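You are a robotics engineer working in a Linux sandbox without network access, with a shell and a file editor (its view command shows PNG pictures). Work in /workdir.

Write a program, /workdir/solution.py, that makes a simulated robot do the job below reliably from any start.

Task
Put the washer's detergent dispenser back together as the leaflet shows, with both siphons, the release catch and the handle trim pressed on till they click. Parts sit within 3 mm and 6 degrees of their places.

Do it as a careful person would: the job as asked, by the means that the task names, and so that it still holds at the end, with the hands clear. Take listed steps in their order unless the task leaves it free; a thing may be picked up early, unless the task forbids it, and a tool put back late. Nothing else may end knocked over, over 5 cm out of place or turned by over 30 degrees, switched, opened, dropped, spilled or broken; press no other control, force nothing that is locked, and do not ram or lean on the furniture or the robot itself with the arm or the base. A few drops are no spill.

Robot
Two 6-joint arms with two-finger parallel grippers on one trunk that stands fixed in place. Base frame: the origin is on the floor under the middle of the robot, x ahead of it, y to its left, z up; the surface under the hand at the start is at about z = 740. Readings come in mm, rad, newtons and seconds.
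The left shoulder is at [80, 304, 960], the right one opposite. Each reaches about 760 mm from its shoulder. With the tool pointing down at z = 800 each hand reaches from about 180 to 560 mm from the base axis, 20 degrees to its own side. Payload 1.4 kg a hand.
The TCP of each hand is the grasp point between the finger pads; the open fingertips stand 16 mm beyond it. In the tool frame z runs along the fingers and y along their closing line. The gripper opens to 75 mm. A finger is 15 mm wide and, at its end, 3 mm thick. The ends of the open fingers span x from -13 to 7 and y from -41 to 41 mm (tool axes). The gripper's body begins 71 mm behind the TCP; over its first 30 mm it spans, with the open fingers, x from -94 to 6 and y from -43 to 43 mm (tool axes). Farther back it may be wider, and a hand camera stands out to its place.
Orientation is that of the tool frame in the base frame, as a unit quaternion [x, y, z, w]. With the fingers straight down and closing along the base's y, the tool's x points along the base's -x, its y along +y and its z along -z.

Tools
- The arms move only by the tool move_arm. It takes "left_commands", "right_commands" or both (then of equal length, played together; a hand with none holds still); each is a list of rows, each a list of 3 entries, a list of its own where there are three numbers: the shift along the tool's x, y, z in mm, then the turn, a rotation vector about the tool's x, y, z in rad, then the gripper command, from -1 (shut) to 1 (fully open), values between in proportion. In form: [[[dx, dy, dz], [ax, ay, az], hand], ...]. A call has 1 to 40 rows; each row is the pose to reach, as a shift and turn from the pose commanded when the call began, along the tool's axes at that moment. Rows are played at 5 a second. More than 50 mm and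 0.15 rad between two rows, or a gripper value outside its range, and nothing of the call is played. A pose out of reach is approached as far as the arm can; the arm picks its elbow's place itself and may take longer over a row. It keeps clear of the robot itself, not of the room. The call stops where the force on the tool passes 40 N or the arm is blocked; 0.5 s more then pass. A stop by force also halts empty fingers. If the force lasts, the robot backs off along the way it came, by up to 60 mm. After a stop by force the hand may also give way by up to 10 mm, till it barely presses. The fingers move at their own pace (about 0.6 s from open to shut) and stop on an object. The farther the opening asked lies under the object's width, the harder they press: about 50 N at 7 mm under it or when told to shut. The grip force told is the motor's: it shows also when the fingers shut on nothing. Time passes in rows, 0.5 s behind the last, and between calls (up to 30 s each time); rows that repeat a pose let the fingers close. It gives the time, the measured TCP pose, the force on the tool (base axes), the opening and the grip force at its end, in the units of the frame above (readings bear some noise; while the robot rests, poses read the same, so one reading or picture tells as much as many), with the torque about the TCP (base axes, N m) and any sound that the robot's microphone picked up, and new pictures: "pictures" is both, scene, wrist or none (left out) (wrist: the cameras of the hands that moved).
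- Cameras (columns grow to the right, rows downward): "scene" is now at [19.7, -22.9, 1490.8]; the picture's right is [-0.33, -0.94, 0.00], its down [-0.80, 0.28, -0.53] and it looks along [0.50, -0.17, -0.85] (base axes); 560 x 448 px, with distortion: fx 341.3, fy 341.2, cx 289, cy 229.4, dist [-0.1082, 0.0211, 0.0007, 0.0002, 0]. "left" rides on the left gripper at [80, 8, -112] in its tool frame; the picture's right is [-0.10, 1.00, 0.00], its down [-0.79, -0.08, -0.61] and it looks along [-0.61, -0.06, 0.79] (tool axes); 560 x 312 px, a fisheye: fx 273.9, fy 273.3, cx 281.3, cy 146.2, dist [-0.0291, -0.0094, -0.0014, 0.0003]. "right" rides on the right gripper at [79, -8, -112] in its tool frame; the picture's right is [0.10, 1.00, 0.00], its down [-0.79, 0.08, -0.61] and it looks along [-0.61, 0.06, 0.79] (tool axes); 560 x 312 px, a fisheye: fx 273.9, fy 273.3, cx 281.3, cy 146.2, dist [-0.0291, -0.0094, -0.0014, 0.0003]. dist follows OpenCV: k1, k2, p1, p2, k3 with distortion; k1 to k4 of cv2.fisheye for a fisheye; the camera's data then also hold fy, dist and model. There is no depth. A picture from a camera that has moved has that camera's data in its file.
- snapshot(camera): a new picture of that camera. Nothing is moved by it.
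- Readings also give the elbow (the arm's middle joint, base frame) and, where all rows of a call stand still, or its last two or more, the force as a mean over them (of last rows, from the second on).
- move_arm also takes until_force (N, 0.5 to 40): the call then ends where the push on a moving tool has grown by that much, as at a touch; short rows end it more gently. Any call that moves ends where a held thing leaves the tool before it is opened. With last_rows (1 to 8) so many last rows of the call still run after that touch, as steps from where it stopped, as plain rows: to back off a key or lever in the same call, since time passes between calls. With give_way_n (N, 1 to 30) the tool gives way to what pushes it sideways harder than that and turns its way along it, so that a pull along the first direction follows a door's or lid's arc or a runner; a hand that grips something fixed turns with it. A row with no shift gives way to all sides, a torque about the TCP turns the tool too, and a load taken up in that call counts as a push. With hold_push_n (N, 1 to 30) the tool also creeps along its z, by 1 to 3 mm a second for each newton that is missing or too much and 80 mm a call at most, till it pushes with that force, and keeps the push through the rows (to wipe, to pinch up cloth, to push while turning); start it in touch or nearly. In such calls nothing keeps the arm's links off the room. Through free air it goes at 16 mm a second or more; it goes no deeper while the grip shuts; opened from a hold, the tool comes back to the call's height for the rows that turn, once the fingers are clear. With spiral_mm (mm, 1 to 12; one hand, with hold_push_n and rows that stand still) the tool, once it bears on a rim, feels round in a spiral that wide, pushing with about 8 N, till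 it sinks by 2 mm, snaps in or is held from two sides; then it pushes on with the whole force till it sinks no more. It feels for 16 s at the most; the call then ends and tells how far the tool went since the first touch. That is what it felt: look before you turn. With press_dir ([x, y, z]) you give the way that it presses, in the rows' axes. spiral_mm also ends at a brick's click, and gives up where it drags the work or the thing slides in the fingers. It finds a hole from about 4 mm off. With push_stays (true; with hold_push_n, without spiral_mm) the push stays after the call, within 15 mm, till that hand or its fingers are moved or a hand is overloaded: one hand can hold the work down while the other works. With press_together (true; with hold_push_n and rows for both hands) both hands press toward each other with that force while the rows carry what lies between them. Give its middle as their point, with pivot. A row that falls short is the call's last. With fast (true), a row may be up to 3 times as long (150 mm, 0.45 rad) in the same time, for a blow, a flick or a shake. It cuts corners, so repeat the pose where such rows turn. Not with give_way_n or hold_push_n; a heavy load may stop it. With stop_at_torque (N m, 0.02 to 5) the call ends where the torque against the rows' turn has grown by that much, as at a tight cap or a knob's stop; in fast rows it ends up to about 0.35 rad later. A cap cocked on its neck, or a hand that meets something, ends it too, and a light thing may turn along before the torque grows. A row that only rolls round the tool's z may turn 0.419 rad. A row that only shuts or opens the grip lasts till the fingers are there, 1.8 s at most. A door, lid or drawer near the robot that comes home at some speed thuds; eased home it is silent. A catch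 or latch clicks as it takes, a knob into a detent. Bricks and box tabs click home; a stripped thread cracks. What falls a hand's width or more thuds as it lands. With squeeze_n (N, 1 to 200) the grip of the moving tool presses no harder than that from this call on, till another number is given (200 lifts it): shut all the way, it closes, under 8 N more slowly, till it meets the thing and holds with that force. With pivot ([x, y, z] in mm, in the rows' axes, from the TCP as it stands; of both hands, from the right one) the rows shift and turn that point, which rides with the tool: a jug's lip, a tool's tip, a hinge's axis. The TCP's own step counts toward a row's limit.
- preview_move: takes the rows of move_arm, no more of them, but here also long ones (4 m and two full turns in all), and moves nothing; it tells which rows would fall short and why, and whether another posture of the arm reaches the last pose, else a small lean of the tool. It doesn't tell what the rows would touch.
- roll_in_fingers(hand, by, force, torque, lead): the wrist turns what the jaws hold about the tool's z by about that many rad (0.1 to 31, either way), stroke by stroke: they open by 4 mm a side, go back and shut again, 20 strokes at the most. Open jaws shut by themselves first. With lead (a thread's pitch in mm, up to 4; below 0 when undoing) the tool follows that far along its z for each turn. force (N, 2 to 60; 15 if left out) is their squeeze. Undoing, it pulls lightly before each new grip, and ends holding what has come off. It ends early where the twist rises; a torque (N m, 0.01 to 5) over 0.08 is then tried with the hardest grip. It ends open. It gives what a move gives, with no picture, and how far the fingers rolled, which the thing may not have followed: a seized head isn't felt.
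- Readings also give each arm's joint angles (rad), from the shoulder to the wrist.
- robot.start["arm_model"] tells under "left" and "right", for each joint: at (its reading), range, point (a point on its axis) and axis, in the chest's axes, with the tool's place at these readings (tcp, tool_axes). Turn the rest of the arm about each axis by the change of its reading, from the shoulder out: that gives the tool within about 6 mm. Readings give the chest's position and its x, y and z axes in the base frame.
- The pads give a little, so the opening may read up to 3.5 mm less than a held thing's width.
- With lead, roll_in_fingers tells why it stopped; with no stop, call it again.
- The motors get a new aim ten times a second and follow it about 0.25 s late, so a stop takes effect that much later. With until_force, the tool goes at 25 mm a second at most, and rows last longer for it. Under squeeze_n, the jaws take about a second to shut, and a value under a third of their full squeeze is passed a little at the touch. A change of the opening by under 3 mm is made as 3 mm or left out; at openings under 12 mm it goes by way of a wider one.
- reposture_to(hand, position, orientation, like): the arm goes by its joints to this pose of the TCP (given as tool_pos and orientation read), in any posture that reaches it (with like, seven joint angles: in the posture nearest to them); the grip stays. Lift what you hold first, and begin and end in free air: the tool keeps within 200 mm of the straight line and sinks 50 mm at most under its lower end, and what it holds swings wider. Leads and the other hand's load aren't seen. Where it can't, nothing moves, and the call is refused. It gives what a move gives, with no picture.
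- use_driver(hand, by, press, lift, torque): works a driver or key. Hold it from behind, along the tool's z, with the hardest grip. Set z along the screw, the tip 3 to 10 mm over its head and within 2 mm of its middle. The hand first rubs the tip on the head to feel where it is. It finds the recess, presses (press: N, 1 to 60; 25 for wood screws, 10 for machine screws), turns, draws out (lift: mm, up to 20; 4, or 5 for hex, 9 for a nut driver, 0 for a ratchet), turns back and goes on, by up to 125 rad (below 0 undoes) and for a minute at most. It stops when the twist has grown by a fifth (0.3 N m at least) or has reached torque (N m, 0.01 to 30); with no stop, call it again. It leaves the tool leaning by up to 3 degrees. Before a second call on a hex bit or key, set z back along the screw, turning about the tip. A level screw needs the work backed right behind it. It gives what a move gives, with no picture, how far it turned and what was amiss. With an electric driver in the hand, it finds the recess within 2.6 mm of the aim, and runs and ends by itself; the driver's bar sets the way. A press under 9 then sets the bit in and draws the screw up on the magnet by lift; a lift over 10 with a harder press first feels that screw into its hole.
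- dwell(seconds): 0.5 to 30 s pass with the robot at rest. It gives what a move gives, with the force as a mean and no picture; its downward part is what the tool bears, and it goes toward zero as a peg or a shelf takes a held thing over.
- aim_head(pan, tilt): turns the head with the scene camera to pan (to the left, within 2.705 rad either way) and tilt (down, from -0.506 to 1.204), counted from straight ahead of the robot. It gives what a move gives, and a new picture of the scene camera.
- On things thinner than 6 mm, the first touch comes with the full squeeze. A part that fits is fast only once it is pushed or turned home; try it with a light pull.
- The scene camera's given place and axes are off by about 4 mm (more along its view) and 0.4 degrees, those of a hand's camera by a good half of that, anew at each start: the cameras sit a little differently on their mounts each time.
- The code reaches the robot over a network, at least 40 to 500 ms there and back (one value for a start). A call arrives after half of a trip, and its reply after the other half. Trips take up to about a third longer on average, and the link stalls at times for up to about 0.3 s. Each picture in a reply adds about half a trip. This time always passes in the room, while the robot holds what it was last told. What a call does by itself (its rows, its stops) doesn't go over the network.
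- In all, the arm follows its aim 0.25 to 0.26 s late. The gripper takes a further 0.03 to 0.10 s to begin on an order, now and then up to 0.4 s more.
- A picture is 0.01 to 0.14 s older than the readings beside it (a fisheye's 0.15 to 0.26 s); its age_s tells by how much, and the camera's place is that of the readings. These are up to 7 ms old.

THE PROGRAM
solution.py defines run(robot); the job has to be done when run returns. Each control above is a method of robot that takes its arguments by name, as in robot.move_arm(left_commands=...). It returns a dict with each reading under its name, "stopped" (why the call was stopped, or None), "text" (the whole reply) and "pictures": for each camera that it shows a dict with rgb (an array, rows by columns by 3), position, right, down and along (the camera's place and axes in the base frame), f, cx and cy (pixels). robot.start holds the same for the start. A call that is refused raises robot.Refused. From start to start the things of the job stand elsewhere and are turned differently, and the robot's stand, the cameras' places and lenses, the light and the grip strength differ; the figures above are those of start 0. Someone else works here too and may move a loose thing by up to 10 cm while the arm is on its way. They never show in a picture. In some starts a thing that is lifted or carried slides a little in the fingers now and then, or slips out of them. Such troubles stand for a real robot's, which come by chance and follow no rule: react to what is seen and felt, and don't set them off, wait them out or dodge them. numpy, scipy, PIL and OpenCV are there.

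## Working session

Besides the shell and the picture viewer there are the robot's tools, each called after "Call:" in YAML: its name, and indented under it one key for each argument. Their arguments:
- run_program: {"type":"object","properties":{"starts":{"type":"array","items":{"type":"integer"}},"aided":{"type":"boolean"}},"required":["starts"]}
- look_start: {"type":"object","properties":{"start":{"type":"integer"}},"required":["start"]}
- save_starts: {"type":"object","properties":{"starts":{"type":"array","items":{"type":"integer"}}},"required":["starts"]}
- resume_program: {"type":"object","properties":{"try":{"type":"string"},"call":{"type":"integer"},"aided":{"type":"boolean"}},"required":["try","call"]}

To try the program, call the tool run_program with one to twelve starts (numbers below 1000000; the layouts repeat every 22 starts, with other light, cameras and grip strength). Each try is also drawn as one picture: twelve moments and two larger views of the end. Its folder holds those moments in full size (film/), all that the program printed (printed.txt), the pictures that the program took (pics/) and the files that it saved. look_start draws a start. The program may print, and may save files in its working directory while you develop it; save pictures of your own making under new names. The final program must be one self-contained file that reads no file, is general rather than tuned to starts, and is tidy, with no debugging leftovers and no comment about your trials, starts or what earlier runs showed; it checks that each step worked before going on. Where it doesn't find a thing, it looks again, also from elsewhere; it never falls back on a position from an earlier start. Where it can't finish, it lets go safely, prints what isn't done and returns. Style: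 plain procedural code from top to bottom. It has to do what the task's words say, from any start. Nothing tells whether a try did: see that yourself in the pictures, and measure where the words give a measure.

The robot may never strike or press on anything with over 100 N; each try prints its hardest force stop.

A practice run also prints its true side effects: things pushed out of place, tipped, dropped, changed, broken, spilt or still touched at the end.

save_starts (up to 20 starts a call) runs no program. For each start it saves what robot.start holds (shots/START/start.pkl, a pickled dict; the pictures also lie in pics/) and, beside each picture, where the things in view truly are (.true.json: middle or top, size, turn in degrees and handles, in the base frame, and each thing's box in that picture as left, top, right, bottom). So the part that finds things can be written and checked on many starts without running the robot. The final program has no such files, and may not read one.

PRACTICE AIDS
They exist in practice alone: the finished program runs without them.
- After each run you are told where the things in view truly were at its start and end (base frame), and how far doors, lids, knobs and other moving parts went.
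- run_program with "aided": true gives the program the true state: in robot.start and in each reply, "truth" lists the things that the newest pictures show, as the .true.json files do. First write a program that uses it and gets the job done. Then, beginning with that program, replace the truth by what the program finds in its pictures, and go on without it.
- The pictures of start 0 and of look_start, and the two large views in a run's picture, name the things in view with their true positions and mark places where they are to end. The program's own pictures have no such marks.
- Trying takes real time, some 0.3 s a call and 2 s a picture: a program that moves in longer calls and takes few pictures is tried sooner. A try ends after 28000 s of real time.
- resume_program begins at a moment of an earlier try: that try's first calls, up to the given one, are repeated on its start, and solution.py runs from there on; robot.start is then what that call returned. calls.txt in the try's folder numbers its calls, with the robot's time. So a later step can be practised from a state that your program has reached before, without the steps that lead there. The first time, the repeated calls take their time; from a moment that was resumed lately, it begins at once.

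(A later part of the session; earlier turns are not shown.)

```bash
cd /workdir; python dev/sum.py 046 | cut -c1-200; for s in 366 371; do echo == $s; grep -vE '^\.{100}' runs/046_start$s/printed.txt | tail -22 | sed 's/np.float64//g; s/array//g; s/#[0-9]* //g' | cut -c1-150; done
```

```text
352 L0 slid bls:1@15 tight slid grs:1@8 soc:4 rec:1@19 gef:3 blb:1 frp:1 hat:16@17 All parts are fitted. t=1188
355 L3 bls:1@11 grs:1@17 soc:4 rec:1@15 gef:2 blb:1 frp:2 slid hat:4@14 All parts are fitted. t=1123
359 L7 STOP LOST STOP LOST bls:1@18 grs:1@14 soc:1 SQ rec:3@16 gef:1 blb:1 frp:1 slid hat:1@18 All parts are fitted. t=1534
361 L9 slid bls:1@18 STOP grs:1@18 slid soc:3 rec:4@17 gef:1 slid blb:1 slid frp:1 hat:2@21 All parts are fitted. t=1343
362 L10 slid bls:1@9 tight grs:1@18 slid soc:3 rec:3@14 gef:1 blb:1 frp:1 slid slid BACK(1) BACK(8) slid rch rch rch BACK(0) slid slid hat:14@16 All parts are fitted. t=1307
363 L11 slid bls:1@11 slid grs:1@14 soc:1 rec:2@19 gef:1 blb:1 frp:1 hat:2@16 All parts are fitted. t=1149
364 L12 bls:1@14 grs:1@15 soc:2 rec:2@14 gef:1 blb:1 frp:1 hat:1@14 All parts are fitted. t=944
366 L14 tight slid bls:1@16 grs:1@16 tight soc:1 DRAG DRAG DRAG NOMOVE tight Not fitted: release catch, g t=896
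368 L16 bls:1@18 slid grs:1@15 soc:1 slid slid rec:5@19 gef:2 blb:1 frp:1 hat:1@17 All parts are fitted. t=974
369 L17 bls:1@16 grs:1@17 soc:1 rec:2@15 gef:1 NOMOVE blb:1 frp:1 hat:2@14 All parts are fitted. t=1047
370 L18 bls:1@18 slid grs:1@15 slid soc:6 rec:2@17 NOMOVE slid gef:1 blb:1 frp:1 slid hat:2@13 All parts are fitted. t=1206
371 L19 bls:3@21 slid grs:1@16 slid soc:5 rec:2@18 gef:1 blb:4 Not fitted: front panel, han t=943
== 366
mouth release catch 22.0 0.06
inspect release catch right 1.00 [722.3 -89.2 750.9] [-0.  0.  1.]
mouth release catch 22.0 0.11
plan drag release catch 7.9 60 ('right', (55.60725490002222), (([ 0.3,  1.4,  0.8,  0.1,  1.4, -1.6]), (0.20466504753961942)), ([-77.9, -45. ,   0. ])
  drag 0.96 [ 7.7 29.2 26.3][0.3 1.5 0.9]
  drag 0.93 [ 2.7 14.6 13.4][0.1 0.4 0.1]
inspect release catch right 1.00 [727.6 -94.3 750.8] [-0.  0.  1.]
mouth release catch 22.0 0.07
inspect release catch right 1.00 [723.  -89.1 750.7] [-0. -0.  1.]
mouth release catch 22.0 0.10
plan drag release catch 8.7 60 ('right', (55.60725490002222), (([ 0.3,  1.4,  0.8,  0.1,  1.4, -1.6]), (0.19804149732362816)), ([-45. ,  77.9,   0. ])
  drag 0.98 [ 6.8 28.7 26.6][0.5 0.3 0. ]
  drag 0.97 [ 5.3 15.6 13.4][-0.3  0.1 -0.1]
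inspect release catch right 1.00 [723.5 -88.8 750.8] [-0. -0.  1.]
mouth release catch 22.0 0.11
inspect release catch right 0.99 [724.3 -88.2 750.7] [ 0. -0.  1.]
mouth release catch 22.0 0.09
plan release catch inf NO MOVE
work pose: stay 15.4 move 16.4 there 15.0
tight route -348.4759823434788
Not fitted: release catch, gel flap, bleach baffle, front panel, handle trim
t=896 
== 371
  ins 0.97 0.98 [ 1.   1.3 54.5] [ 0.3  0.1 -0. ] hand 3.1 [-0.1 -0.1 -0.1][ 0.1 -0.2 -0. ]
  tap [0.2 0. ] [ 1.6  2.6 43.3] level 44.0
  ins 0.97 0.98 [ 0.1 -0.9 49.1] [-0.4 -0.2 -0.1] hand 3.1 [-0.1 -0.1 -0.2][ 0.1 -0.1 -0. ]
  tap [ 0.8 -0.5] [-0.7  0.5 43.4] level 43.3
  ins 0.97 0.95 [ 1.3  0.1 54.2] [ 0.2  0.3 -0. ] hand 3.1 [-0.1 -0.1 -0.2][ 0.  -0.2 -0. ]
  tap [ 2.  -0.5] [ 0.5 -1.  35.4] level 43.3
  ins 0.95 0.89 [0.7 0.4 0.2] [ 0.7 -0.4 -0.1] hand 3.1 [ 0. -0.  0.][ 0. -0. -0.]
  home? bleach baffle 0.94 [ 0.   0.5 -0. ][-0.1  0.  -0.5]
SEATED bleach baffle clicked False t=821
inspect front panel left 0.37 [493.8 333.4 760. ] [ 0. -1. -0.]
inspect front panel left 0.49 [495.2 306.  781.8] [ 0. -0.  1.]
room front panel 1.00 [487.5 302.4 782.5]
inspect front panel left 0.56 [503.5 309.8 782.4] [-0.  0.  1.]
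inspect front panel left 0.44 [582.3 413.4 754.4] [-0. -1. -0.]
room front panel 0.68 [426.5 354.  760.5]
inspect front panel left 0.48 [429.5 350.6 760.5] [-0.  1.  0.]
inspect front panel left 0.41 [431.5 337.5 761.4] [-0.  1.  0.]
room front panel 0.70 [505.5 327.  760.5]
inspect front panel left 0.48 [493.2 364.6 759.9] [-0. -1.  0.]
inspect front panel left 0.48 [515.1 355.1 761.1] [-0.  1. -0.]
Not fitted: front panel, handle trim
t=943 
```

```bash
cd /workdir && wc -l src/*.py && cat src/p9*.py
```

```text
   121 src/p1_geometry.py
   147 src/p2_shapes.py
   251 src/p3_vision.py
   129 src/p4_moves.py
   188 src/p5_looking.py
   245 src/p6_room.py
   381 src/p7_planning.py
   618 src/p8_skills.py
   131 src/p9_run.py
  2211 total
# ---------------------------------------------------------------- the job

THINGS = ['leaflet', 'dispenser', 'front panel', 'rest', 'gel flap', 'bleach baffle', 'softener cover', 'release catch',
          'blue siphon', 'green siphon', 'handle trim']
LEAFLET_STEPS = [SIPHONS, ['softener cover'], ['release catch'], PLATES, ['front panel'], ['handle trim']]
TRIM_ON_SIDE = 14.1  # the fingers shut farther than this only on the trim's height, not on its width


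def carry_out(robot, move):
    """Picks a thing up and puts it down or in, as planned."""
    globals()['MOVE'] = move  # DEV
    hand, name = move['hand'], move['name']
    attempts.setdefault(('take', name), []).append((hand, (places[name] @ move['pick'])[:3, :3]))
    if not pick(robot, move):
        return
    del attempts['take', name]
    if name == 'handle trim' and (hands[hand]['width'] < TRIM_ON_SIDE or len(attempts.get(('seat', name), ())) > 1):
        roll_trim(robot, hand)
        return
    if not move['home']:
        put_down(robot, hand, move['goal'], move['gap'])
        return
    attempts.setdefault(('seat', name), []).append((hand, (places['dispenser'] @ move['goal'] @ move['held'])[:3, :3]))
    if not insert(robot, hand, move['goal']):
        LOG('PUT BACK', name)  # DEV
        put_down(robot, hand, *plan_laying_by(hand))
    elif make_fast(robot, hand, move['goal'], move['gap']):
        del attempts['seat', name]
        seated[name] = move['goal']
        place('dispenser', places['dispenser'])
        LOG('SEATED', name, 'clicked', heard['click'], 't=%.0f' % NOW[0])  # DEV


def move_aside(robot, name, cells_wanted, body):
    move = plan_part(name, body, cells_wanted) if find(robot, name) else None
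    if move:
        carry_out(robot, move)
    return move is not None


def arrange_dispenser(robot, worth):
    """Stands the dispenser where the hands can best work on it, if that is worth so much; gives whether anything was moved."""
    moved = False
    for _ in range(8):
        move = plan_dispenser(worth) if 'dispenser' in places else None
        if move is None:
            break
        site = ground_under(apply(move['goal'], DISPENSER_GROUND))
        in_way = [name for name in in_the_way(site) if not is_over_dispenser(name)]
        if not in_way:
            carry_out(robot, move)
            find(robot, 'dispenser')
            worth = max(worth, 1.5)
        elif not move_aside(robot, in_way[0], site, move['goal']):
            break
        moved = True
    return moved


def fit_part(robot, name):
    """Brings a part home, making room first where it has to; gives whether it is home."""
    for attempt in range(24):
        if name in seated or not ('dispenser' in places or find(robot, 'dispenser')) or not find(robot, name):
            break
        if attempt % 4 < 3 and drag(robot, name):
            continue
        move = plan_part(name, places['dispenser'])
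        if move:
            carry_out(robot, move)
            continue
        needed = room_to_take_plates()
        in_way = [other for other in in_the_way(needed) if other not in PLATES] if name in PLATES else []
        if not (move_aside(robot, in_way[0], needed, places['dispenser']) if in_way else arrange_dispenser(robot, 5)):
            break
    return name in seated


def fit_step(robot, names):
    """Does one step of the leaflet, in which a part that can't be had yet waits for the other; gives whether it is done."""
    return any([fit_part(robot, name) for name in names]) and all(fit_part(robot, name) for name in names)


def check_all(robot):
    """Looks whether the cover and the plates have stayed on their seats; those that haven't count as loose again."""
    hand = min(hands, key=lambda hand: np.linalg.norm(middle_of('dispenser') - arm_base(hand)))
    poses, _, cost = viewpoints(hand, middle_of('dispenser'), 215, ['dispenser', *PARTS])
    for name in [name for name in seated if name in HUES and name not in CLICKING and len(poses)]:
        if not sits_home(robot, hand, look_from(robot, hand, poses[cost.argmin()]), name, seated[name]):
            del seated[name]


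def clear_hands(robot):
    """Puts down whatever is still held and parks both arms."""
    for hand, state in hands.items():
        if state['load']:
            put_down(robot, hand, *plan_laying_by(hand))
    for hand in hands:
        park(robot, hand)


def assemble(robot):
    clear_hands(robot)
    survey(robot, [name for name in THINGS if name not in places])
    if 'dispenser' in places and not seated:
        arrange_dispenser(robot, 0)
    if all(fit_step(robot, names) for names in LEAFLET_STEPS):
        check_all(robot)
        for name in PARTS:
            fit_part(robot, name)


def report(robot):
    undone = [name for name in PARTS if name not in seated]
    print('Not fitted: ' + ', '.join(undone) if undone else 'All parts are fitted.')
    if 'dispenser' in places:
        x, y, _ = middle_of('dispenser')
        if not see_dispenser(make_view(robot.aim_head(pan=np.arctan2(y, x), tilt=0.98)['pictures']['scene']), 14):
            print('With the hands clear, the dispenser is not seen where it was left.')


def run(robot):
    wake(robot)
    for stage in (assemble, clear_hands, report):
        for _ in range(3):
            try:
                stage(robot)
                break
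            except Exception as trouble:
                import traceback; LOG('CRASH', traceback.format_exc())  # DEV
                print('A step could not be taken:', repr(trouble))
    LOG('t=%.0f' % NOW[0], '\n' + '.' * 2500)  # DEV
```

```bash
cd /workdir && cat src/p8*.py
```

```text
# ---------------------------------------------------------------- getting about

def bulk_of(hand):
    """Points all round the hand and what it holds, in the tool's frame."""
    state = hands[hand]
    load = [apply(state['held'], footprint(state['load']))] if state['load'] else []
    return np.concatenate([*finger_points(np.linspace(state['opening'], state['width'], 3)), BODY_POINTS] + load)


def raised(hand, T, lift):
    """A pose about that much higher, drawn in and leaned as far as the arm needs."""
    if lift <= 0:
        return T
    q = joints_for(hand, shifted(T, Z * lift))[0]
    q += max(0, 0.6 - q[2]) * np.array([0, -0.5, 1, -0.5, 0, 0])
    return tool_for(hand, np.clip(q, JOINT_LOW + 0.08, JOINT_HIGH - 0.08))


def route(hand, start, end, lowest):
    """The lowest way between two poses that clears everything, and by how much it does."""
    points, load = bulk_of(hand), hands[hand]['load']
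    top, best = obstacles(all_but(load, *(seated if load == 'dispenser' else ())))[1], (-np.inf, [])
    for level in np.arange(lowest, 220, 32):
        first, last = (raised(hand, T, TABLE_Z + level - apply(true_pose_at(hand, T), points)[:, 2].min()) for T in (start, end))
        across = arc(hand, first, last)
        clear = headroom(apply(np.array([true_pose_at(hand, T) for T in across]), points), top).min()
        if clear > best[0]:
            rising, sinking = arc(hand, start, first) if first is not start else [], arc(hand, last, end) if last is not end else []
            best = clear, rising + across + sinking
        if clear > 25:
            break
    return best


def park_pose(hand):
    return pose((190, 440 * SIDE[hand], 1000), DOWN)


def has_lost(hand):
    """Whether the thing that the hand took up has left its fingers."""
    state = hands[hand]
    return bool(state['load']) and state['width'] < max(1.0, state['gripped'] - 4)


def go_to(robot, hand, end, pictures='none'):
    """Takes the hand through the free air to a pose as its motors read it, higher up if it is held up on the way."""
    state = hands[hand]
    for lowest in (35, 130):
        start = state['aim']
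        clear, path = route(hand, start, end, lowest)
        for swing in (0, -0.5, 0.5) if clear < 15 else ():
            via = turned(pose(arm_base(hand) + (270, 0, 0), DOWN), Z * swing, arm_base(hand))
            there, back = route(hand, start, via, lowest), route(hand, via, end, lowest)
            if min(there[0], back[0]) > clear + 5:
                clear, path = min(there[0], back[0]), there[1] + back[1]
        LOG('tight route', clear) if clear < 15 else None  # DEV
        reply = play(robot, hand, path + [end] * 2, pictures)
        if not state['short'] or has_lost(hand) or np.linalg.norm((state['read'] - end)[:3, 3]) < 25:
            break
    return reply


def park(robot, hand):
    if np.linalg.norm((hands[hand]['aim'] - park_pose(hand))[:3, 3]) > 15:
        go_to(robot, hand, park_pose(hand))


def travel(robot, hand, target):
    """Takes the tool to a true pose in free air, with the other arm out of the way; gives the view from there."""
    park(robot, OTHER[hand])
    return hand_view(robot, hand, go_to(robot, hand, shifted(reading_for(hand, target), Z * 4), 'wrist'))


def close_in(robot, hand, opening):
    """Has the fingers narrow on their next way, after lifting them off whatever stands between them."""
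    state = hands[hand]
    between = apply(tool(hand), np.concatenate(finger_points(np.arange(0, 76, 15))))
    lift = min(20 - headroom(between, obstacles(places)[0]), 70)
    if lift > 0:
        LOG('  close in', lift)  # DEV
        play(robot, hand, arc(hand, state['aim'], raised(hand, state['aim'], lift)))
    state['opening'] = opening


def step_to(robot, hand, target, pace=10.0):
    return hand_view(robot, hand, slide(robot, hand, target, pace, 'wrist'))


def upward(T):
    """The steepest way up that keeps a thing between the open fingers of a tool at this pose."""
    return unit(Z - T[:3, 1] * T[2, 1])


def come_again(robot, hand, end, up=Z):
    """Backs off and comes down to a commanded pose always the same way, so that the joints' friction cancels out."""
    aim = hands[hand]['aim']
    aside = unit(np.cross(Z, end[:3, 3] - arm_base(hand)))
    clear = shifted(aim, up * max(0, end[2, 3] + 3 - aim[2, 3]))
    top, halfway = shifted(end, up * 13 - 3 * aside * np.sign(aside @ places['dispenser'][:3, 1])), shifted(end, up * 6)
    rising = line(hand, aim, clear, 12) + line(hand, clear, top, 12) + [top]
    sinking = line(hand, top, halfway, 5) + line(hand, halfway, end, 5) + [end]
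    return hand_view(robot, hand, play(robot, hand, rising + sinking, 'wrist'))


# ---------------------------------------------------------------- looking closely

looked_along = {}  # the lines of sight that were tried on a thing since it was last moved


def viewpoints(hand, target, distance, unseen=()):
    """Tool poses from which the hand's camera has a point in sight, with their lines of sight and a cost."""
    camera = hands[hand]['camera']
    ray = camera[:3, :3] @ (0, -np.sin(12 * DEG), np.cos(12 * DEG))
    R = postures(hand, target, (-15, 0, 15, 30, 45), (-20, 0, 20), (-90, -45, 0, 45, 90))
    far = np.repeat(distance + np.array([0, 40, 90, 150, 230]), len(R))
    R = np.tile(R, (5, 1, 1))
    sight = R @ ray
    T = pose(target - sight * far[:, None] - R @ camera[:3, 3], R)
    clear = headroom(apply(T, np.concatenate([finger_points(75), BODY_POINTS])), obstacles(places)[1]) > 28
    hidden = headroom(target - sight[:, None] * np.arange(10, 160, 4)[:, None], obstacles(all_but(*unseen))[0]) < 5
    cost = arm_cost(hand, T, 0) + far / 150 + 2 * hidden + 1.5 * (1 + sight[:, 2])
    usable = clear & np.isfinite(cost)
    return T[usable], sight[usable], cost[usable]


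def look_from(robot, hand, T):
    hands[hand]['opening'] = 75.0
    view = travel(robot, hand, T)
    see_landmarks(view)
    return view


def calibrate(robot, hand):
    """Looks at the dispenser and the slotted rest from several postures to learn the errors of the arm's joints."""
    visited = []
    while hands[hand]['looks'] < 5 and len(visited) < 7:
        rest_is_near = 'rest' in places and np.linalg.norm(middle_of('rest') - arm_base(hand)) < 720
        name = 'rest' if len(visited) in (2, 3) and rest_is_near else 'dispenser'
        poses, _, cost = viewpoints(hand, middle_of(name), 220, [name, *PARTS])
        if not len(poses):
            visited.append(np.full(6, 9.0))
            continue
        joints = joints_for(hand, poses)[0]
        novelty = np.min([np.linalg.norm((joints - q) * (2, 2, 1, 1, 1.5, 0.7), axis=1) for q in visited], 0) if visited else 0
        k = np.argmin(cost - 1.5 * np.minimum(novelty, 1.3))
        visited.append(joints[k])
        look_from(robot, hand, poses[k])
        LOG('calib', hand, name, hands[hand]['looks'], places[name][:3, 3], hands[hand]['drift'][:6] / DEG, hands[hand]['drift'][6:])  # DEV
        SHOW(VIEW, 'calib')  # DEV


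def mouth_shows(view, name):
    """Whether the end of a part that faces the camera is the one with the hole; gives that and whether it was taken to be."""
    T, height = inv(view['pose']) @ places[name], SHAPE[name]['size'][2]
    end = height * (inv(T)[2, 3] > height / 2)
    spots = [(r * np.cos(a), r * np.sin(a), end) for a in np.arange(16) * np.pi / 8 for r in (1, 2.5, 3.5, 4.5, 5.2)]
    dark, middling, bright = np.percentile(sample(view['colour'].sum(2), project(view, apply(T, spots))), (8, 50, 92))
    LOG('mouth', name, end, '%.2f' % ((bright - dark) / middling))  # DEV
    return bright - dark > 0.6 * middling, end == 0


def recognise(view, name):
    """Finds a loose thing near its known place, however it lies; gives how well it fits and its pose."""
    if is_over_dispenser(name) or is_propped(name, places[name]):
        fit = see(view, name, 10, (-8, 0, 8), 4)
        if credible(view, name, fit, places[name])[0] > 0.62 and may_lie(name, places[name]):
            return fit, places[name]
    found = [credible(view, name, *locate(view, name, [middle_of(name)], 25, [places[name][2, :3]]))]
    if found[0][0] < 0.85:
        spots = [middle_of(name)] + [spot for spot in likely_spots(view, name)[:3] if np.linalg.norm(spot - middle_of(name)) < 160]
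        found.append(credible(view, name, *locate(view, name, spots[:1 if found[0][0] > 0.7 else 4], 30, RESTS[name])))
    fit, T = found[-1] if found[-1][0] > found[0][0] + 0.08 else found[0]
    if fit < 0.8 and name in HUES and len(colour_patch(view, name)):
        found.append(locate_propped(view, name))
    elif fit < 0.8 and name == 'front panel':
        askew, better, _ = best_fit(view, name, [T], pose(apply(T, SHAPE[name]['middle'])), 10, 8, 8)
        found.append((better - 0.1, askew))
    return found[-1] if found[-1][0] > fit + 0.08 else (fit, T)


def inspect(robot, name, rounds=3):
    """Has a close look at how a loose thing lies; gives whether it was there."""
    hand = min(hands, key=lambda hand: np.linalg.norm(middle_of(name) - arm_base(hand)))
    calibrate(robot, hand)
    poses, sight, cost = viewpoints(hand, middle_of(name), 150 if SHAPE[name]['size'].max() < 150 else 215, [name])
    along = np.abs(sight @ places[name][:3, 2 if name in HOLLOW else 1])
    if name in HOLLOW or name in PLATES:
        cost += (10 if name in HOLLOW else 6) * np.clip(0.6 - along, 0, 1)
    elif name == 'front panel' and places[name][2, 2] > 0.9:
        cost += 6 * np.clip(along - 0.2, 0, 1)  # to see on which side its hooks are
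    for _ in range(min(2, len(poses))):
        k = np.argmin(cost + 1.5 * sum(sight @ earlier > 0.85 for earlier in looked_along.setdefault(name, [])))
        looked_along[name].append(sight[k])
        view, before = look_from(robot, hand, poses[k]), places[name]
        fit, T = recognise(view, name)
        LOG('inspect', name, hand, '%.2f' % fit, apply(T, SHAPE[name]['middle']), T[2, :3])  # DEV
        if fit < 0.62:
            SHOW(view, 'unseen')  # DEV
            continue
        place(name, T)
        SHOW(view, 'inspect')  # DEV
        if name == 'dispenser':
            see(view, name, 8, (0,), 2)
        if is_on_guide(name):
            return True
        if name in HOLLOW:
            hollow, expected = mouth_shows(view, name)
            if hollow != expected:
                place(name, T @ pose(Z * SHAPE[name]['size'][2], turn(X * np.pi)))
        if not is_over_dispenser(name) and not is_propped(name, T):
            settle(name)
        moved = np.linalg.norm(middle_of(name) - apply(before, SHAPE[name]['middle']))
        if rounds > 1 and (moved > 35 or abs(T[:3, 2] @ before[:3, 2]) < 0.87):
            looked_along[name].clear()
            return inspect(robot, name, rounds - 1)
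        for other in all_but(name, 'leaflet', 'dispenser', 'rest', *seated):
            near = np.linalg.norm(middle_of(other) - middle_of(name)) < 60 + SHAPE[other]['size'].max() / 2
            if near and not is_over_dispenser(other) and not is_propped(other, places[other]):
                see(view, other, 14, (-5, 0, 5), 2, 0.7)
                settle(other)
        return True
    return False


def survey(robot, names):
    """Looks over the table for things, with the head's camera first and then with those of the hands."""
    for hand in hands:
        park(robot, hand)
    for name in names + list(seated) * ('dispenser' in names):
        places.pop(name, None)
    for pan in (0, 0.45, -0.45):
        if any(name not in places for name in names):
            view = make_view(robot.aim_head(pan=pan, tilt=0.98)['pictures']['scene'])
            see_table(view)
            see_room(view, [name for name in names if name not in places])
            SHOW(view, 'survey')  # DEV
    for x, y in ((330, -200), (560, -200), (450, -480), (330, 200), (560, 200), (450, 450)):
        hand, missing = 'left' if y > 0 else 'right', [name for name in names if name not in places and name != 'leaflet']
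        poses, _, cost = viewpoints(hand, np.array((x, y, TABLE_Z)), 300) if missing and not hands[hand]['load'] else ((), (), ())
        if len(poses):
            view = look_from(robot, hand, poses[cost.argmin()])
            see_room(view, missing)
            SHOW(view, 'sweep')  # DEV


def find(robot, name):
    """Finds out how a loose thing lies now; gives whether it was found."""
    found = False
    for attempt in range(4):
        if attempt or name not in places:
            survey(robot, [name])
        if name not in places:
            if not ruled_out:
                break
            ruled_out.clear()
        elif inspect(robot, name):
            found = True
            break
        elif attempt:
            ruled_out.append(middle_of(name))
    ruled_out.clear()
    return found


# ---------------------------------------------------------------- handling

def pick(robot, move):
    """Takes a thing up as planned, steering by the hand's camera; gives whether it is in the hand."""
    hand, name = move['hand'], move['name']
    state, anchor = hands[hand], places[name]
    calibrate(robot, hand)
    close_in(robot, hand, move['opening'])
    up, loose = upward(anchor @ move['pick']), 3 if is_propped(name, anchor) else 1
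    back = unit(up - (anchor @ move['pick'])[:3, 2])
    view = travel(robot, hand, shifted(anchor @ move['pick'], back * 45))
    see_landmarks(view)
    for k in range(5):
        last = places[name]
        place(name, anchor)
        fit = see(view, name, 12 if k == 0 else 8, (-6, 0, 6) if k == 0 else (0,), loose, 0.4)
        if fit <= 0.4:
            place(name, last)
        target = within_reach(hand, places[name] @ move['pick'])
        LOG('  pick %.2f' % fit, fmt(inv(tool(hand)) @ target), 'anchor', (places[name] - anchor)[:3, 3])  # DEV
        SHOW(view, 'pick')  # DEV
        if fit < (0.45, 0.2, 0, 0, 0)[k] and (fit < 0.3 - k or not colour_shows(view, name)):
            slide(robot, hand, shifted(tool(hand), up * 30))
            return False
        off = (target - tool(hand))[:3, 3]
        if k == 4 or (k > 1 and np.linalg.norm(off[:2]) < 1.8 and abs(off[2]) < 1.2):
            break
        if k < 2:
            view = step_to(robot, hand, shifted(target, back * 18 * (k == 0)), 10 - 3 * k)
        else:
            view = come_again(robot, hand, lag(hand) @ target, up)
    if np.ptp(apply(places[name], SHAPE[name]['corners'])[:, 2]) < 8:
        touch_down(robot, hand, 3)
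    set_jaws(robot, hand, 0)
    looked_along.pop(name, None)
    seen = inv(tool(hand)) @ places[name]
    axes = turn(aligning((seen @ move['held'])[:3, 1], Y)) @ seen[:3, :3]
    grip = pose(apply(seen, move['point']) * (1, 0, 1) - axes @ move['point'], axes)
    state.update(load=name, grip=grip, held=grip, gripped=state['width'], origin=places[name])
    LOG('  shut', state['width'], fmt(grip @ move['held']))  # DEV
    landmarks.pop('rest' if name in PLATES else name, None)
    if abs(state['width'] - move['width']) < 3.5 and not has_lost(hand):
< truncated lines 307-310 >
...state['width'], fmt(state['held'] @ move['held']))  # DEV
            SHOW(view, 'lifted')  # DEV
            return True
        place(name, state['origin'])
    let_go(robot, hand, move['opening'] - state['width'])
    return False


def drag(robot, name):
    """Draws a thing that is hard to take over the table with the shut fingertips; gives whether there was a way to try."""
    plan = plan_dragging(name)
    if plan is None:
        return False
    hand, touch, way = plan
    strokes.append((middle_of(name), unit(way)))
    calibrate(robot, hand)
    close_in(robot, hand, 0.0)
    view = travel(robot, hand, shifted(places[name] @ touch, Z * 35))
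    for height in (18, 6):
        fit = see(view, name, 12, (-6, 0, 6), 1, 0.4)
        LOG('  drag %.2f' % fit, fmt(inv(tool(hand)) @ places[name] @ touch))  # DEV
        SHOW(view, 'drag')  # DEV
        if fit < 0.3 and height > 10:
            return True
        view = step_to(robot, hand, shifted(within_reach(hand, places[name] @ touch), Z * height), 7)
    SHOW(view, 'drag')  # DEV
    touch_down(robot, hand, 5)
    bear(robot, hand, -Z * 3)
    SHOW(hand_view(robot, hand, {}), 'drag')  # DEV
    slide(robot, hand, shifted(tool(hand), way), 7)
    SHOW(hand_view(robot, hand, {}), 'drag')  # DEV
    play(robot, hand, line(hand, hands[hand]['aim'], shifted(hands[hand]['read'], Z * 45), 10))
    place(name, shifted(places[name], 0.6 * way))
    looked_along.pop(name, None)
    attempts.pop(('take', name), None)
    return True


def let_go(robot, hand, gap):
    """Opens the fingers by a gap and draws the hand up; gives the view from there."""
    state = hands[hand]
    set_jaws(robot, hand, min(state['width'] + gap + 1.5, 75))
    state['load'] = None
    return step_to(robot, hand, shifted(tool(hand), upward(tool(hand)) * 45))


def put_down(robot, hand, goal, gap):
    """Stands the held thing on the table at a pose."""
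    state = hands[hand]
    name = state['load']
    if not has_lost(hand):
        view = travel(robot, hand, shifted(goal, Z * 30) @ inv(state['held']))
    if not has_lost(hand):
        see_load(view)
        LOG('  over spot %.2f' % view['load fit'], state['width'], fmt(state['held'] @ inv(state['grip'])))  # DEV
        SHOW(view, 'over')  # DEV
        slide(robot, hand, shifted(goal, Z * 16) @ inv(state['held']))
        slide(robot, hand, shifted(goal, Z * 4) @ inv(state['held']), 4)
        touch_down(robot, hand, 6)
        LOG('  down', fmt(inv(goal) @ tool(hand) @ state['held']))  # DEV
        place(name, tool(hand) @ state['held'])
        level = state['read'][2, 3]
        lower(robot, hand, -4)
        # A thin plate stays upright best when it is let go just clear of the table.
        for _ in range(4 * (name in PLATES)):
            if state['read'][2, 3] < level + 1.5:
                lower(robot, hand, -2)
    LOG('LOST', name, state['width']) if has_lost(hand) else None  # DEV
    let_go(robot, hand, gap)
    SHOW(VIEW, 'put')  # DEV
    settle(name)


def roll_trim(robot, hand):
    """Lays the held trim down so far tilted that it tips onto its next face: the one farther from the seam along its side."""
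    view = hand_view(robot, hand, {})
    set_screens(view, 'handle trim')
    T = inv(view['pose']) @ places['handle trim']
    points = apply(T, [(x, y, 15) for x in range(-50, 51, 2) for y in range(-5, 6)])
    pixels = project(view, points)
    in_sight = (in_picture(view, pixels) & ~screened(view, T, points)).reshape(-1, 11).all(1)
    streaks = np.abs(np.diff(sample(view['log'].mean(2), pixels).reshape(-1, 11)))[in_sight].sum(0)
    LOG('ROLL', hands[hand]['width'], streaks)  # DEV
    put_down(robot, hand, *plan_laying_by(hand, np.copysign(55 * DEG, streaks @ np.arange(-4.5, 5))))
    attempts.pop(('seat', 'handle trim'), None)


# ---------------------------------------------------------------- fitting

OFFSET_STEP = 0.25
OFFSETS = (np.moveaxis(np.indices((73, 73)), 0, -1) - 36) * OFFSET_STEP


def off_seat(hand, seat):
    """How far the held part is from its seat, along the dispenser's axes."""
    return (inv(places['dispenser']) @ tool(hand) @ hands[hand]['held'] - seat)[:3, 3]


def tool_over(hand, seat, offset):
    return places['dispenser'] @ shifted(seat, offset) @ inv(hands[hand]['held'])


def finger_room(hand, seat):
    """How far the fingers stay above everything when the part is home as it sits in the hand now."""
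    state, T = hands[hand], tool_over(hand, seat, (0, 0, 0))
    clear = headroom(apply(T, finger_points(state['width'] + 3)), heights(all_but(state['load'])))
    LOG('    finger room', clear, arm_cost(hand, T, 0)) if clear < 0 else None  # DEV
    return clear if np.isfinite(arm_cost(hand, T, 0)) else -np.inf


def see_dispenser(view, reach):
    """Measures the dispenser, and by its panel once that is on, as the trim goes there; gives whether it is in its place."""
    fit = see(view, 'dispenser', reach, (-3, 0, 3) if reach > 4 else (0,), 2)
    if fit <= 0.5 and reach < 14:
        fit = see(view, 'dispenser', 14, (-4, 0, 4), 2)
    if 'front panel' in seated and see(view, 'front panel', 6, (0,), 1, 0.65) > 0.65:
        place('dispenser', places['front panel'] @ inv(seated['front panel']))
        fit += 0.3
    view['fit'] = fit  # DEV
    return fit > 0.5


def see_both(view, seat, reach=4.0):
    """Measures the held part and the dispenser; gives whether both are still there."""
    hand = view['hand']
    if has_lost(hand):
        return False
    found = see_dispenser(view, reach)
    see_load(view, off_seat(hand, seat)[2] > PARTS[hands[hand]['load']][1] - 4)
    LOG('  ins %.2f %.2f' % (view['fit'], view['load fit']), off_seat(hand, seat), to_step(inv(places['dispenser'] @ seat) @ tool(hand) @ hands[hand]['held'])[3:] / DEG, 'hand', hands[hand]['width'], fmt(hands[hand]['held'] @ inv(hands[hand]['grip'])))  # DEV
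    SHOW(view, 'ins')  # DEV
    return found


def likeliest_spot(landings, sinks, error, sight, play):
    """Where the guide most likely is, given where the part came down so far and what share of the way in it sank there.

    Pictures err mostly along the line of sight, so an error in the guide's height also tells of one sideways.
    """
    away = OFFSETS - 0.7 * np.clip(error, -4, 4) * sight[:2] / max(sight[2], 60)
    along, across = away @ unit(sight[:2]), away @ unit(np.cross(Z, sight)[:2])
    scatters = (0.8, 1.9, 1.0), (0.2, 3.5, 2.5)
    odds = sum(share / (a * b) * np.exp(-0.5 * ((along / a) ** 2 + (across / b) ** 2)) for share, a, b in scatters)
    for landing, sink in zip(landings, sinks):
        distance = np.linalg.norm((OFFSETS - landing[:2]) / play, axis=-1)
        slips_in, catches = (0.01 + 0.92 / (1 + np.exp(5 * (distance - reach))) for reach in (1, 2))
        odds = odds * (slips_in if sink > 1 else (0.05 + catches) * (1 - slips_in / 2) if sink > 0.6 else 1 - slips_in)
    odds = cv2.GaussianBlur(odds, (0, 0), sigmaX=0.7 * play[1] / OFFSET_STEP, sigmaY=0.7 * play[0] / OFFSET_STEP)
    return OFFSETS[np.unravel_index(odds.argmax(), odds.shape)]


def seek(robot, hand, seat, view):
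    """Taps the part lightly on its guide, spot by spot, till it sinks onto it; gives the height it sank from, or None."""
    state = hands[hand]
    _, entry, play = PARTS[state['load']]
    landings, spot, level, tries, drop = [], np.zeros(2), entry - 2.0, 0, 0.55 * min(entry, 8)
    while len(landings) < 30:
        if not see_both(view, seat) or finger_room(hand, seat) < -3 - 0.3 * entry:
            break
        hover, trim, tries = off_seat(hand, seat), lag(hand), tries + 1
        if hover[2] > max(level, entry) + 19:  # something beside the guide holds the part up
            break
        if tries > 3 or (np.linalg.norm(hover[:2] - spot) < 0.3 + 0.4 * tries + 0.6 * bool(landings) and hover[2] < max(level, entry) + 8):
            lower(robot, hand, hover[2] - level + 5)
            if level - 5.5 < off_seat(hand, seat)[2] < level - 1 + 3 * (not landings):
                lower(robot, hand, 4)
            landed = off_seat(hand, seat)
            LOG('  tap', spot, landed, 'level %.1f' % level)  # DEV
            if landed[2] < level - drop:
                return level
            landings.append((hover + landed) / 2 * (1, 1, 0) + Z * landed[2])
            tops = np.array(landings)[:, 2]
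            top = np.median(tops[tops > tops.max() - 2.5])
            sight = (inv(places['dispenser']) @ view['pose'])[:3, 3] - seat[:3, 3] - Z * entry
            level, tries = max(top, entry - 2 - len(landings)), 0
            spot = likeliest_spot(landings, (level - tops) / drop, (top - entry) * (top > entry - 3.5), sight, play)
        view = come_again(robot, hand, trim @ tool_over(hand, seat, (*spot, max(level, entry) + 5)))
    return None


def press(robot, hand, most, travel_left):
    """Presses straight down, harder and harder and with a little sway, till it clicks or gives way; then eases off."""
    state = hands[hand]
    start, first, aside = state['aim'], state['read'][:3, 3], np.zeros(3)
    for k, newtons in enumerate(np.arange(5, most + 6, 2.5)):
        if heard['click']:
            break
        sway = 1.5 * np.array([np.cos(2.4 * k), np.sin(2.4 * k), 0])
        felt = bear(robot, hand, aside + sway - Z * newtons)
        aside += 0.5 * (felt + sway) * (1, 1, 0)
        moved = state['read'][:3, 3] - first
        LOG('  press %.0f' % newtons, felt, moved, heard['click'])  # DEV
        if state['short'] or felt[2] > most or -moved[2] > travel_left + 0.25 * newtons or np.linalg.norm(moved[:2]) > 8:
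            break
    if not state['short']:
        eased = shifted(start, state['read'][:3, 3] - first)
        play(robot, hand, line(hand, state['aim'], eased, 8) + [eased] * 2)


def insert(robot, hand, seat):
    """Brings the held part down its guide in the dispenser; gives whether it got there."""
    name, entry = hands[hand]['load'], PARTS[hands[hand]['load']][1]
    standoff = -Y * 11 * (name == 'front panel')  # keeps its lower edge off the dispenser's rim
    for attempt in range(2):
        view = travel(robot, hand, tool_over(hand, seat, standoff + Z * (entry + 25)))
        see_landmarks(view)
        if see_both(view, seat, 14):
            break
        if has_lost(hand) or attempt:
            return False
        survey(robot, ['dispenser'])
        if 'dispenser' not in places or finger_room(hand, seat) == -np.inf:
            return False
    landmarks.pop('dispenser', None)
    heard['click'] = False
    level = seek(robot, hand, seat, step_to(robot, hand, tool_over(hand, seat, standoff + Z * (entry + 5))))
    if level is not None:
        home = np.clip(level - entry, 0, 4)  # the pictures put the seat as much too low as they do the guide's top
        slide(robot, hand, shifted(tool(hand), -places['dispenser'][:3, 2] * (off_seat(hand, seat)[2] - home)), 4)
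        touch_down(robot, hand, 4)
        if off_seat(hand, seat)[2] > home + 4.5 and finger_room(hand, seat) > 0:
            press(robot, hand, 8, off_seat(hand, seat)[2])
            touch_down(robot, hand, 3)
        see_both(hand_view(robot, hand, {}), seat)
        off = off_seat(hand, seat)
        if not has_lost(hand) and off[2] < home + max(5, 0.5 * entry) and np.linalg.norm(off[:2]) < max(6, 0.4 * min(entry, 22)):
            lower(robot, hand, -5)
            return True
    slide(robot, hand, shifted(tool(hand), Z * max(10, entry + 20 - off_seat(hand, seat)[2])), 6)
    return False


def press_on_top(robot, hand, name, seat):
    """Presses a part that sits on its guide home with the shut fingertips."""
    set_jaws(robot, hand, 0)
    axes, view = tool(hand)[:3, :3], hand_view(robot, hand, {})
    tip = axes @ (1.5 - np.clip(40 * axes[2, 0], -4, 4), 0, 16)
    for height in (20, 8, 8):
        see_dispenser(view, 6)
        target = pose(apply(places['dispenser'] @ seat, Z * (SHAPE[name]['size'][2] + height)) - tip, axes)
        view = come_again(robot, hand, lag(hand) @ target)
    SHOW(view, 'top')  # DEV
    touch_down(robot, hand, 6)
    press(robot, hand, 33, 3)
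    lower(robot, hand, -5)
    return step_to(robot, hand, shifted(tool(hand), Z * 50))


def see_on_seat(view, name, seat):
    """Looks for a part on its seat, then above it and askew; gives how well it fits and whether it is home."""
    home = places['dispenser'] @ seat
    set_screens(view, name)
    frame = pose(apply(home, SHAPE[name]['middle']))
    T, fit, _ = best_fit(view, name, [home], frame, 5, (1.7, 1.7, 1), (0.4, 0.4, 5))
    for lift in np.arange(3, PARTS[name][1] + 4, 6) if fit < 0.75 else ():
        other, better, _ = best_fit(view, name, [shifted(home, Z * lift)], frame, 8, (3, 3, 3), (4, 4, 6))
        if better > max(fit + 0.2, 0.6):
            T, fit = other, better - 0.1
    place(name, T)
    off = to_step(inv(home) @ T)
    LOG('  home? %s %.2f' % (name, fit), fmt(to_pose(off)))  # DEV
    SHOW(view, 'home')  # DEV
    return fit, np.linalg.norm(off[:2]) < 5.5 and off[2] < 3.5 and np.linalg.norm(off[3:]) < 6 * DEG


def sits_home(robot, hand, view, name, seat):
    """Whether the part is seen on its seat, in this view or else in others; its place is noted as it is seen."""
    poses, sight, cost = viewpoints(hand, apply(places['dispenser'] @ seat, SHAPE[name]['middle']), 170, [name, 'dispenser'])
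    for attempt in range(3):
        fit, home = see_on_seat(view, name, seat) if see_dispenser(view, 8) else (0, False)
        if (home and fit > 0.55 - 0.1 * attempt) or (attempt and fit > 0.6) or attempt == 2 or not len(poses):
            return home and fit > 0.3
        k = cost.argmin()
        cost += 2 * (sight @ sight[k] > 0.85)
        view = look_from(robot, hand, poses[k])


def square_up(robot, hand, view, name, seat, gap):
    """Grips a part again that has turned on its peg as it was let go, which turns it back into line."""
    for _ in range(3):
        if heard['click'] or not see_dispenser(view, 8) or see_on_seat(view, name, seat)[0] < 0.6:
            break
        if abs(to_step(inv(places['dispenser'] @ seat) @ places[name])[5]) < 2.5 * DEG:
            break
        LOG('SQUARE')  # DEV
        for height in (20, 2.5):
            come_again(robot, hand, lag(hand) @ tool_over(hand, seat, Z * height))
        SHOW(VIEW, 'square')  # DEV
        set_jaws(robot, hand, 0)
        view = let_go(robot, hand, gap)


def make_fast(robot, hand, seat, gap):
    """Lets go of the part in its guide and sees to it that it is home; gives whether it is."""
    name = hands[hand]['load']
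    place(name, places['dispenser'] @ seat)
    view = let_go(robot, hand, gap)
    if name not in CLICKING:
        return sits_home(robot, hand, view, name, seat)
    if name == 'release catch':
        square_up(robot, hand, view, name, seat, gap)
    for _ in range(3):
        if not heard['click']:
            view = press_on_top(robot, hand, name, seat)
    if see_dispenser(view, 8):
        see_on_seat(view, name, seat)
    return heard['click']
```

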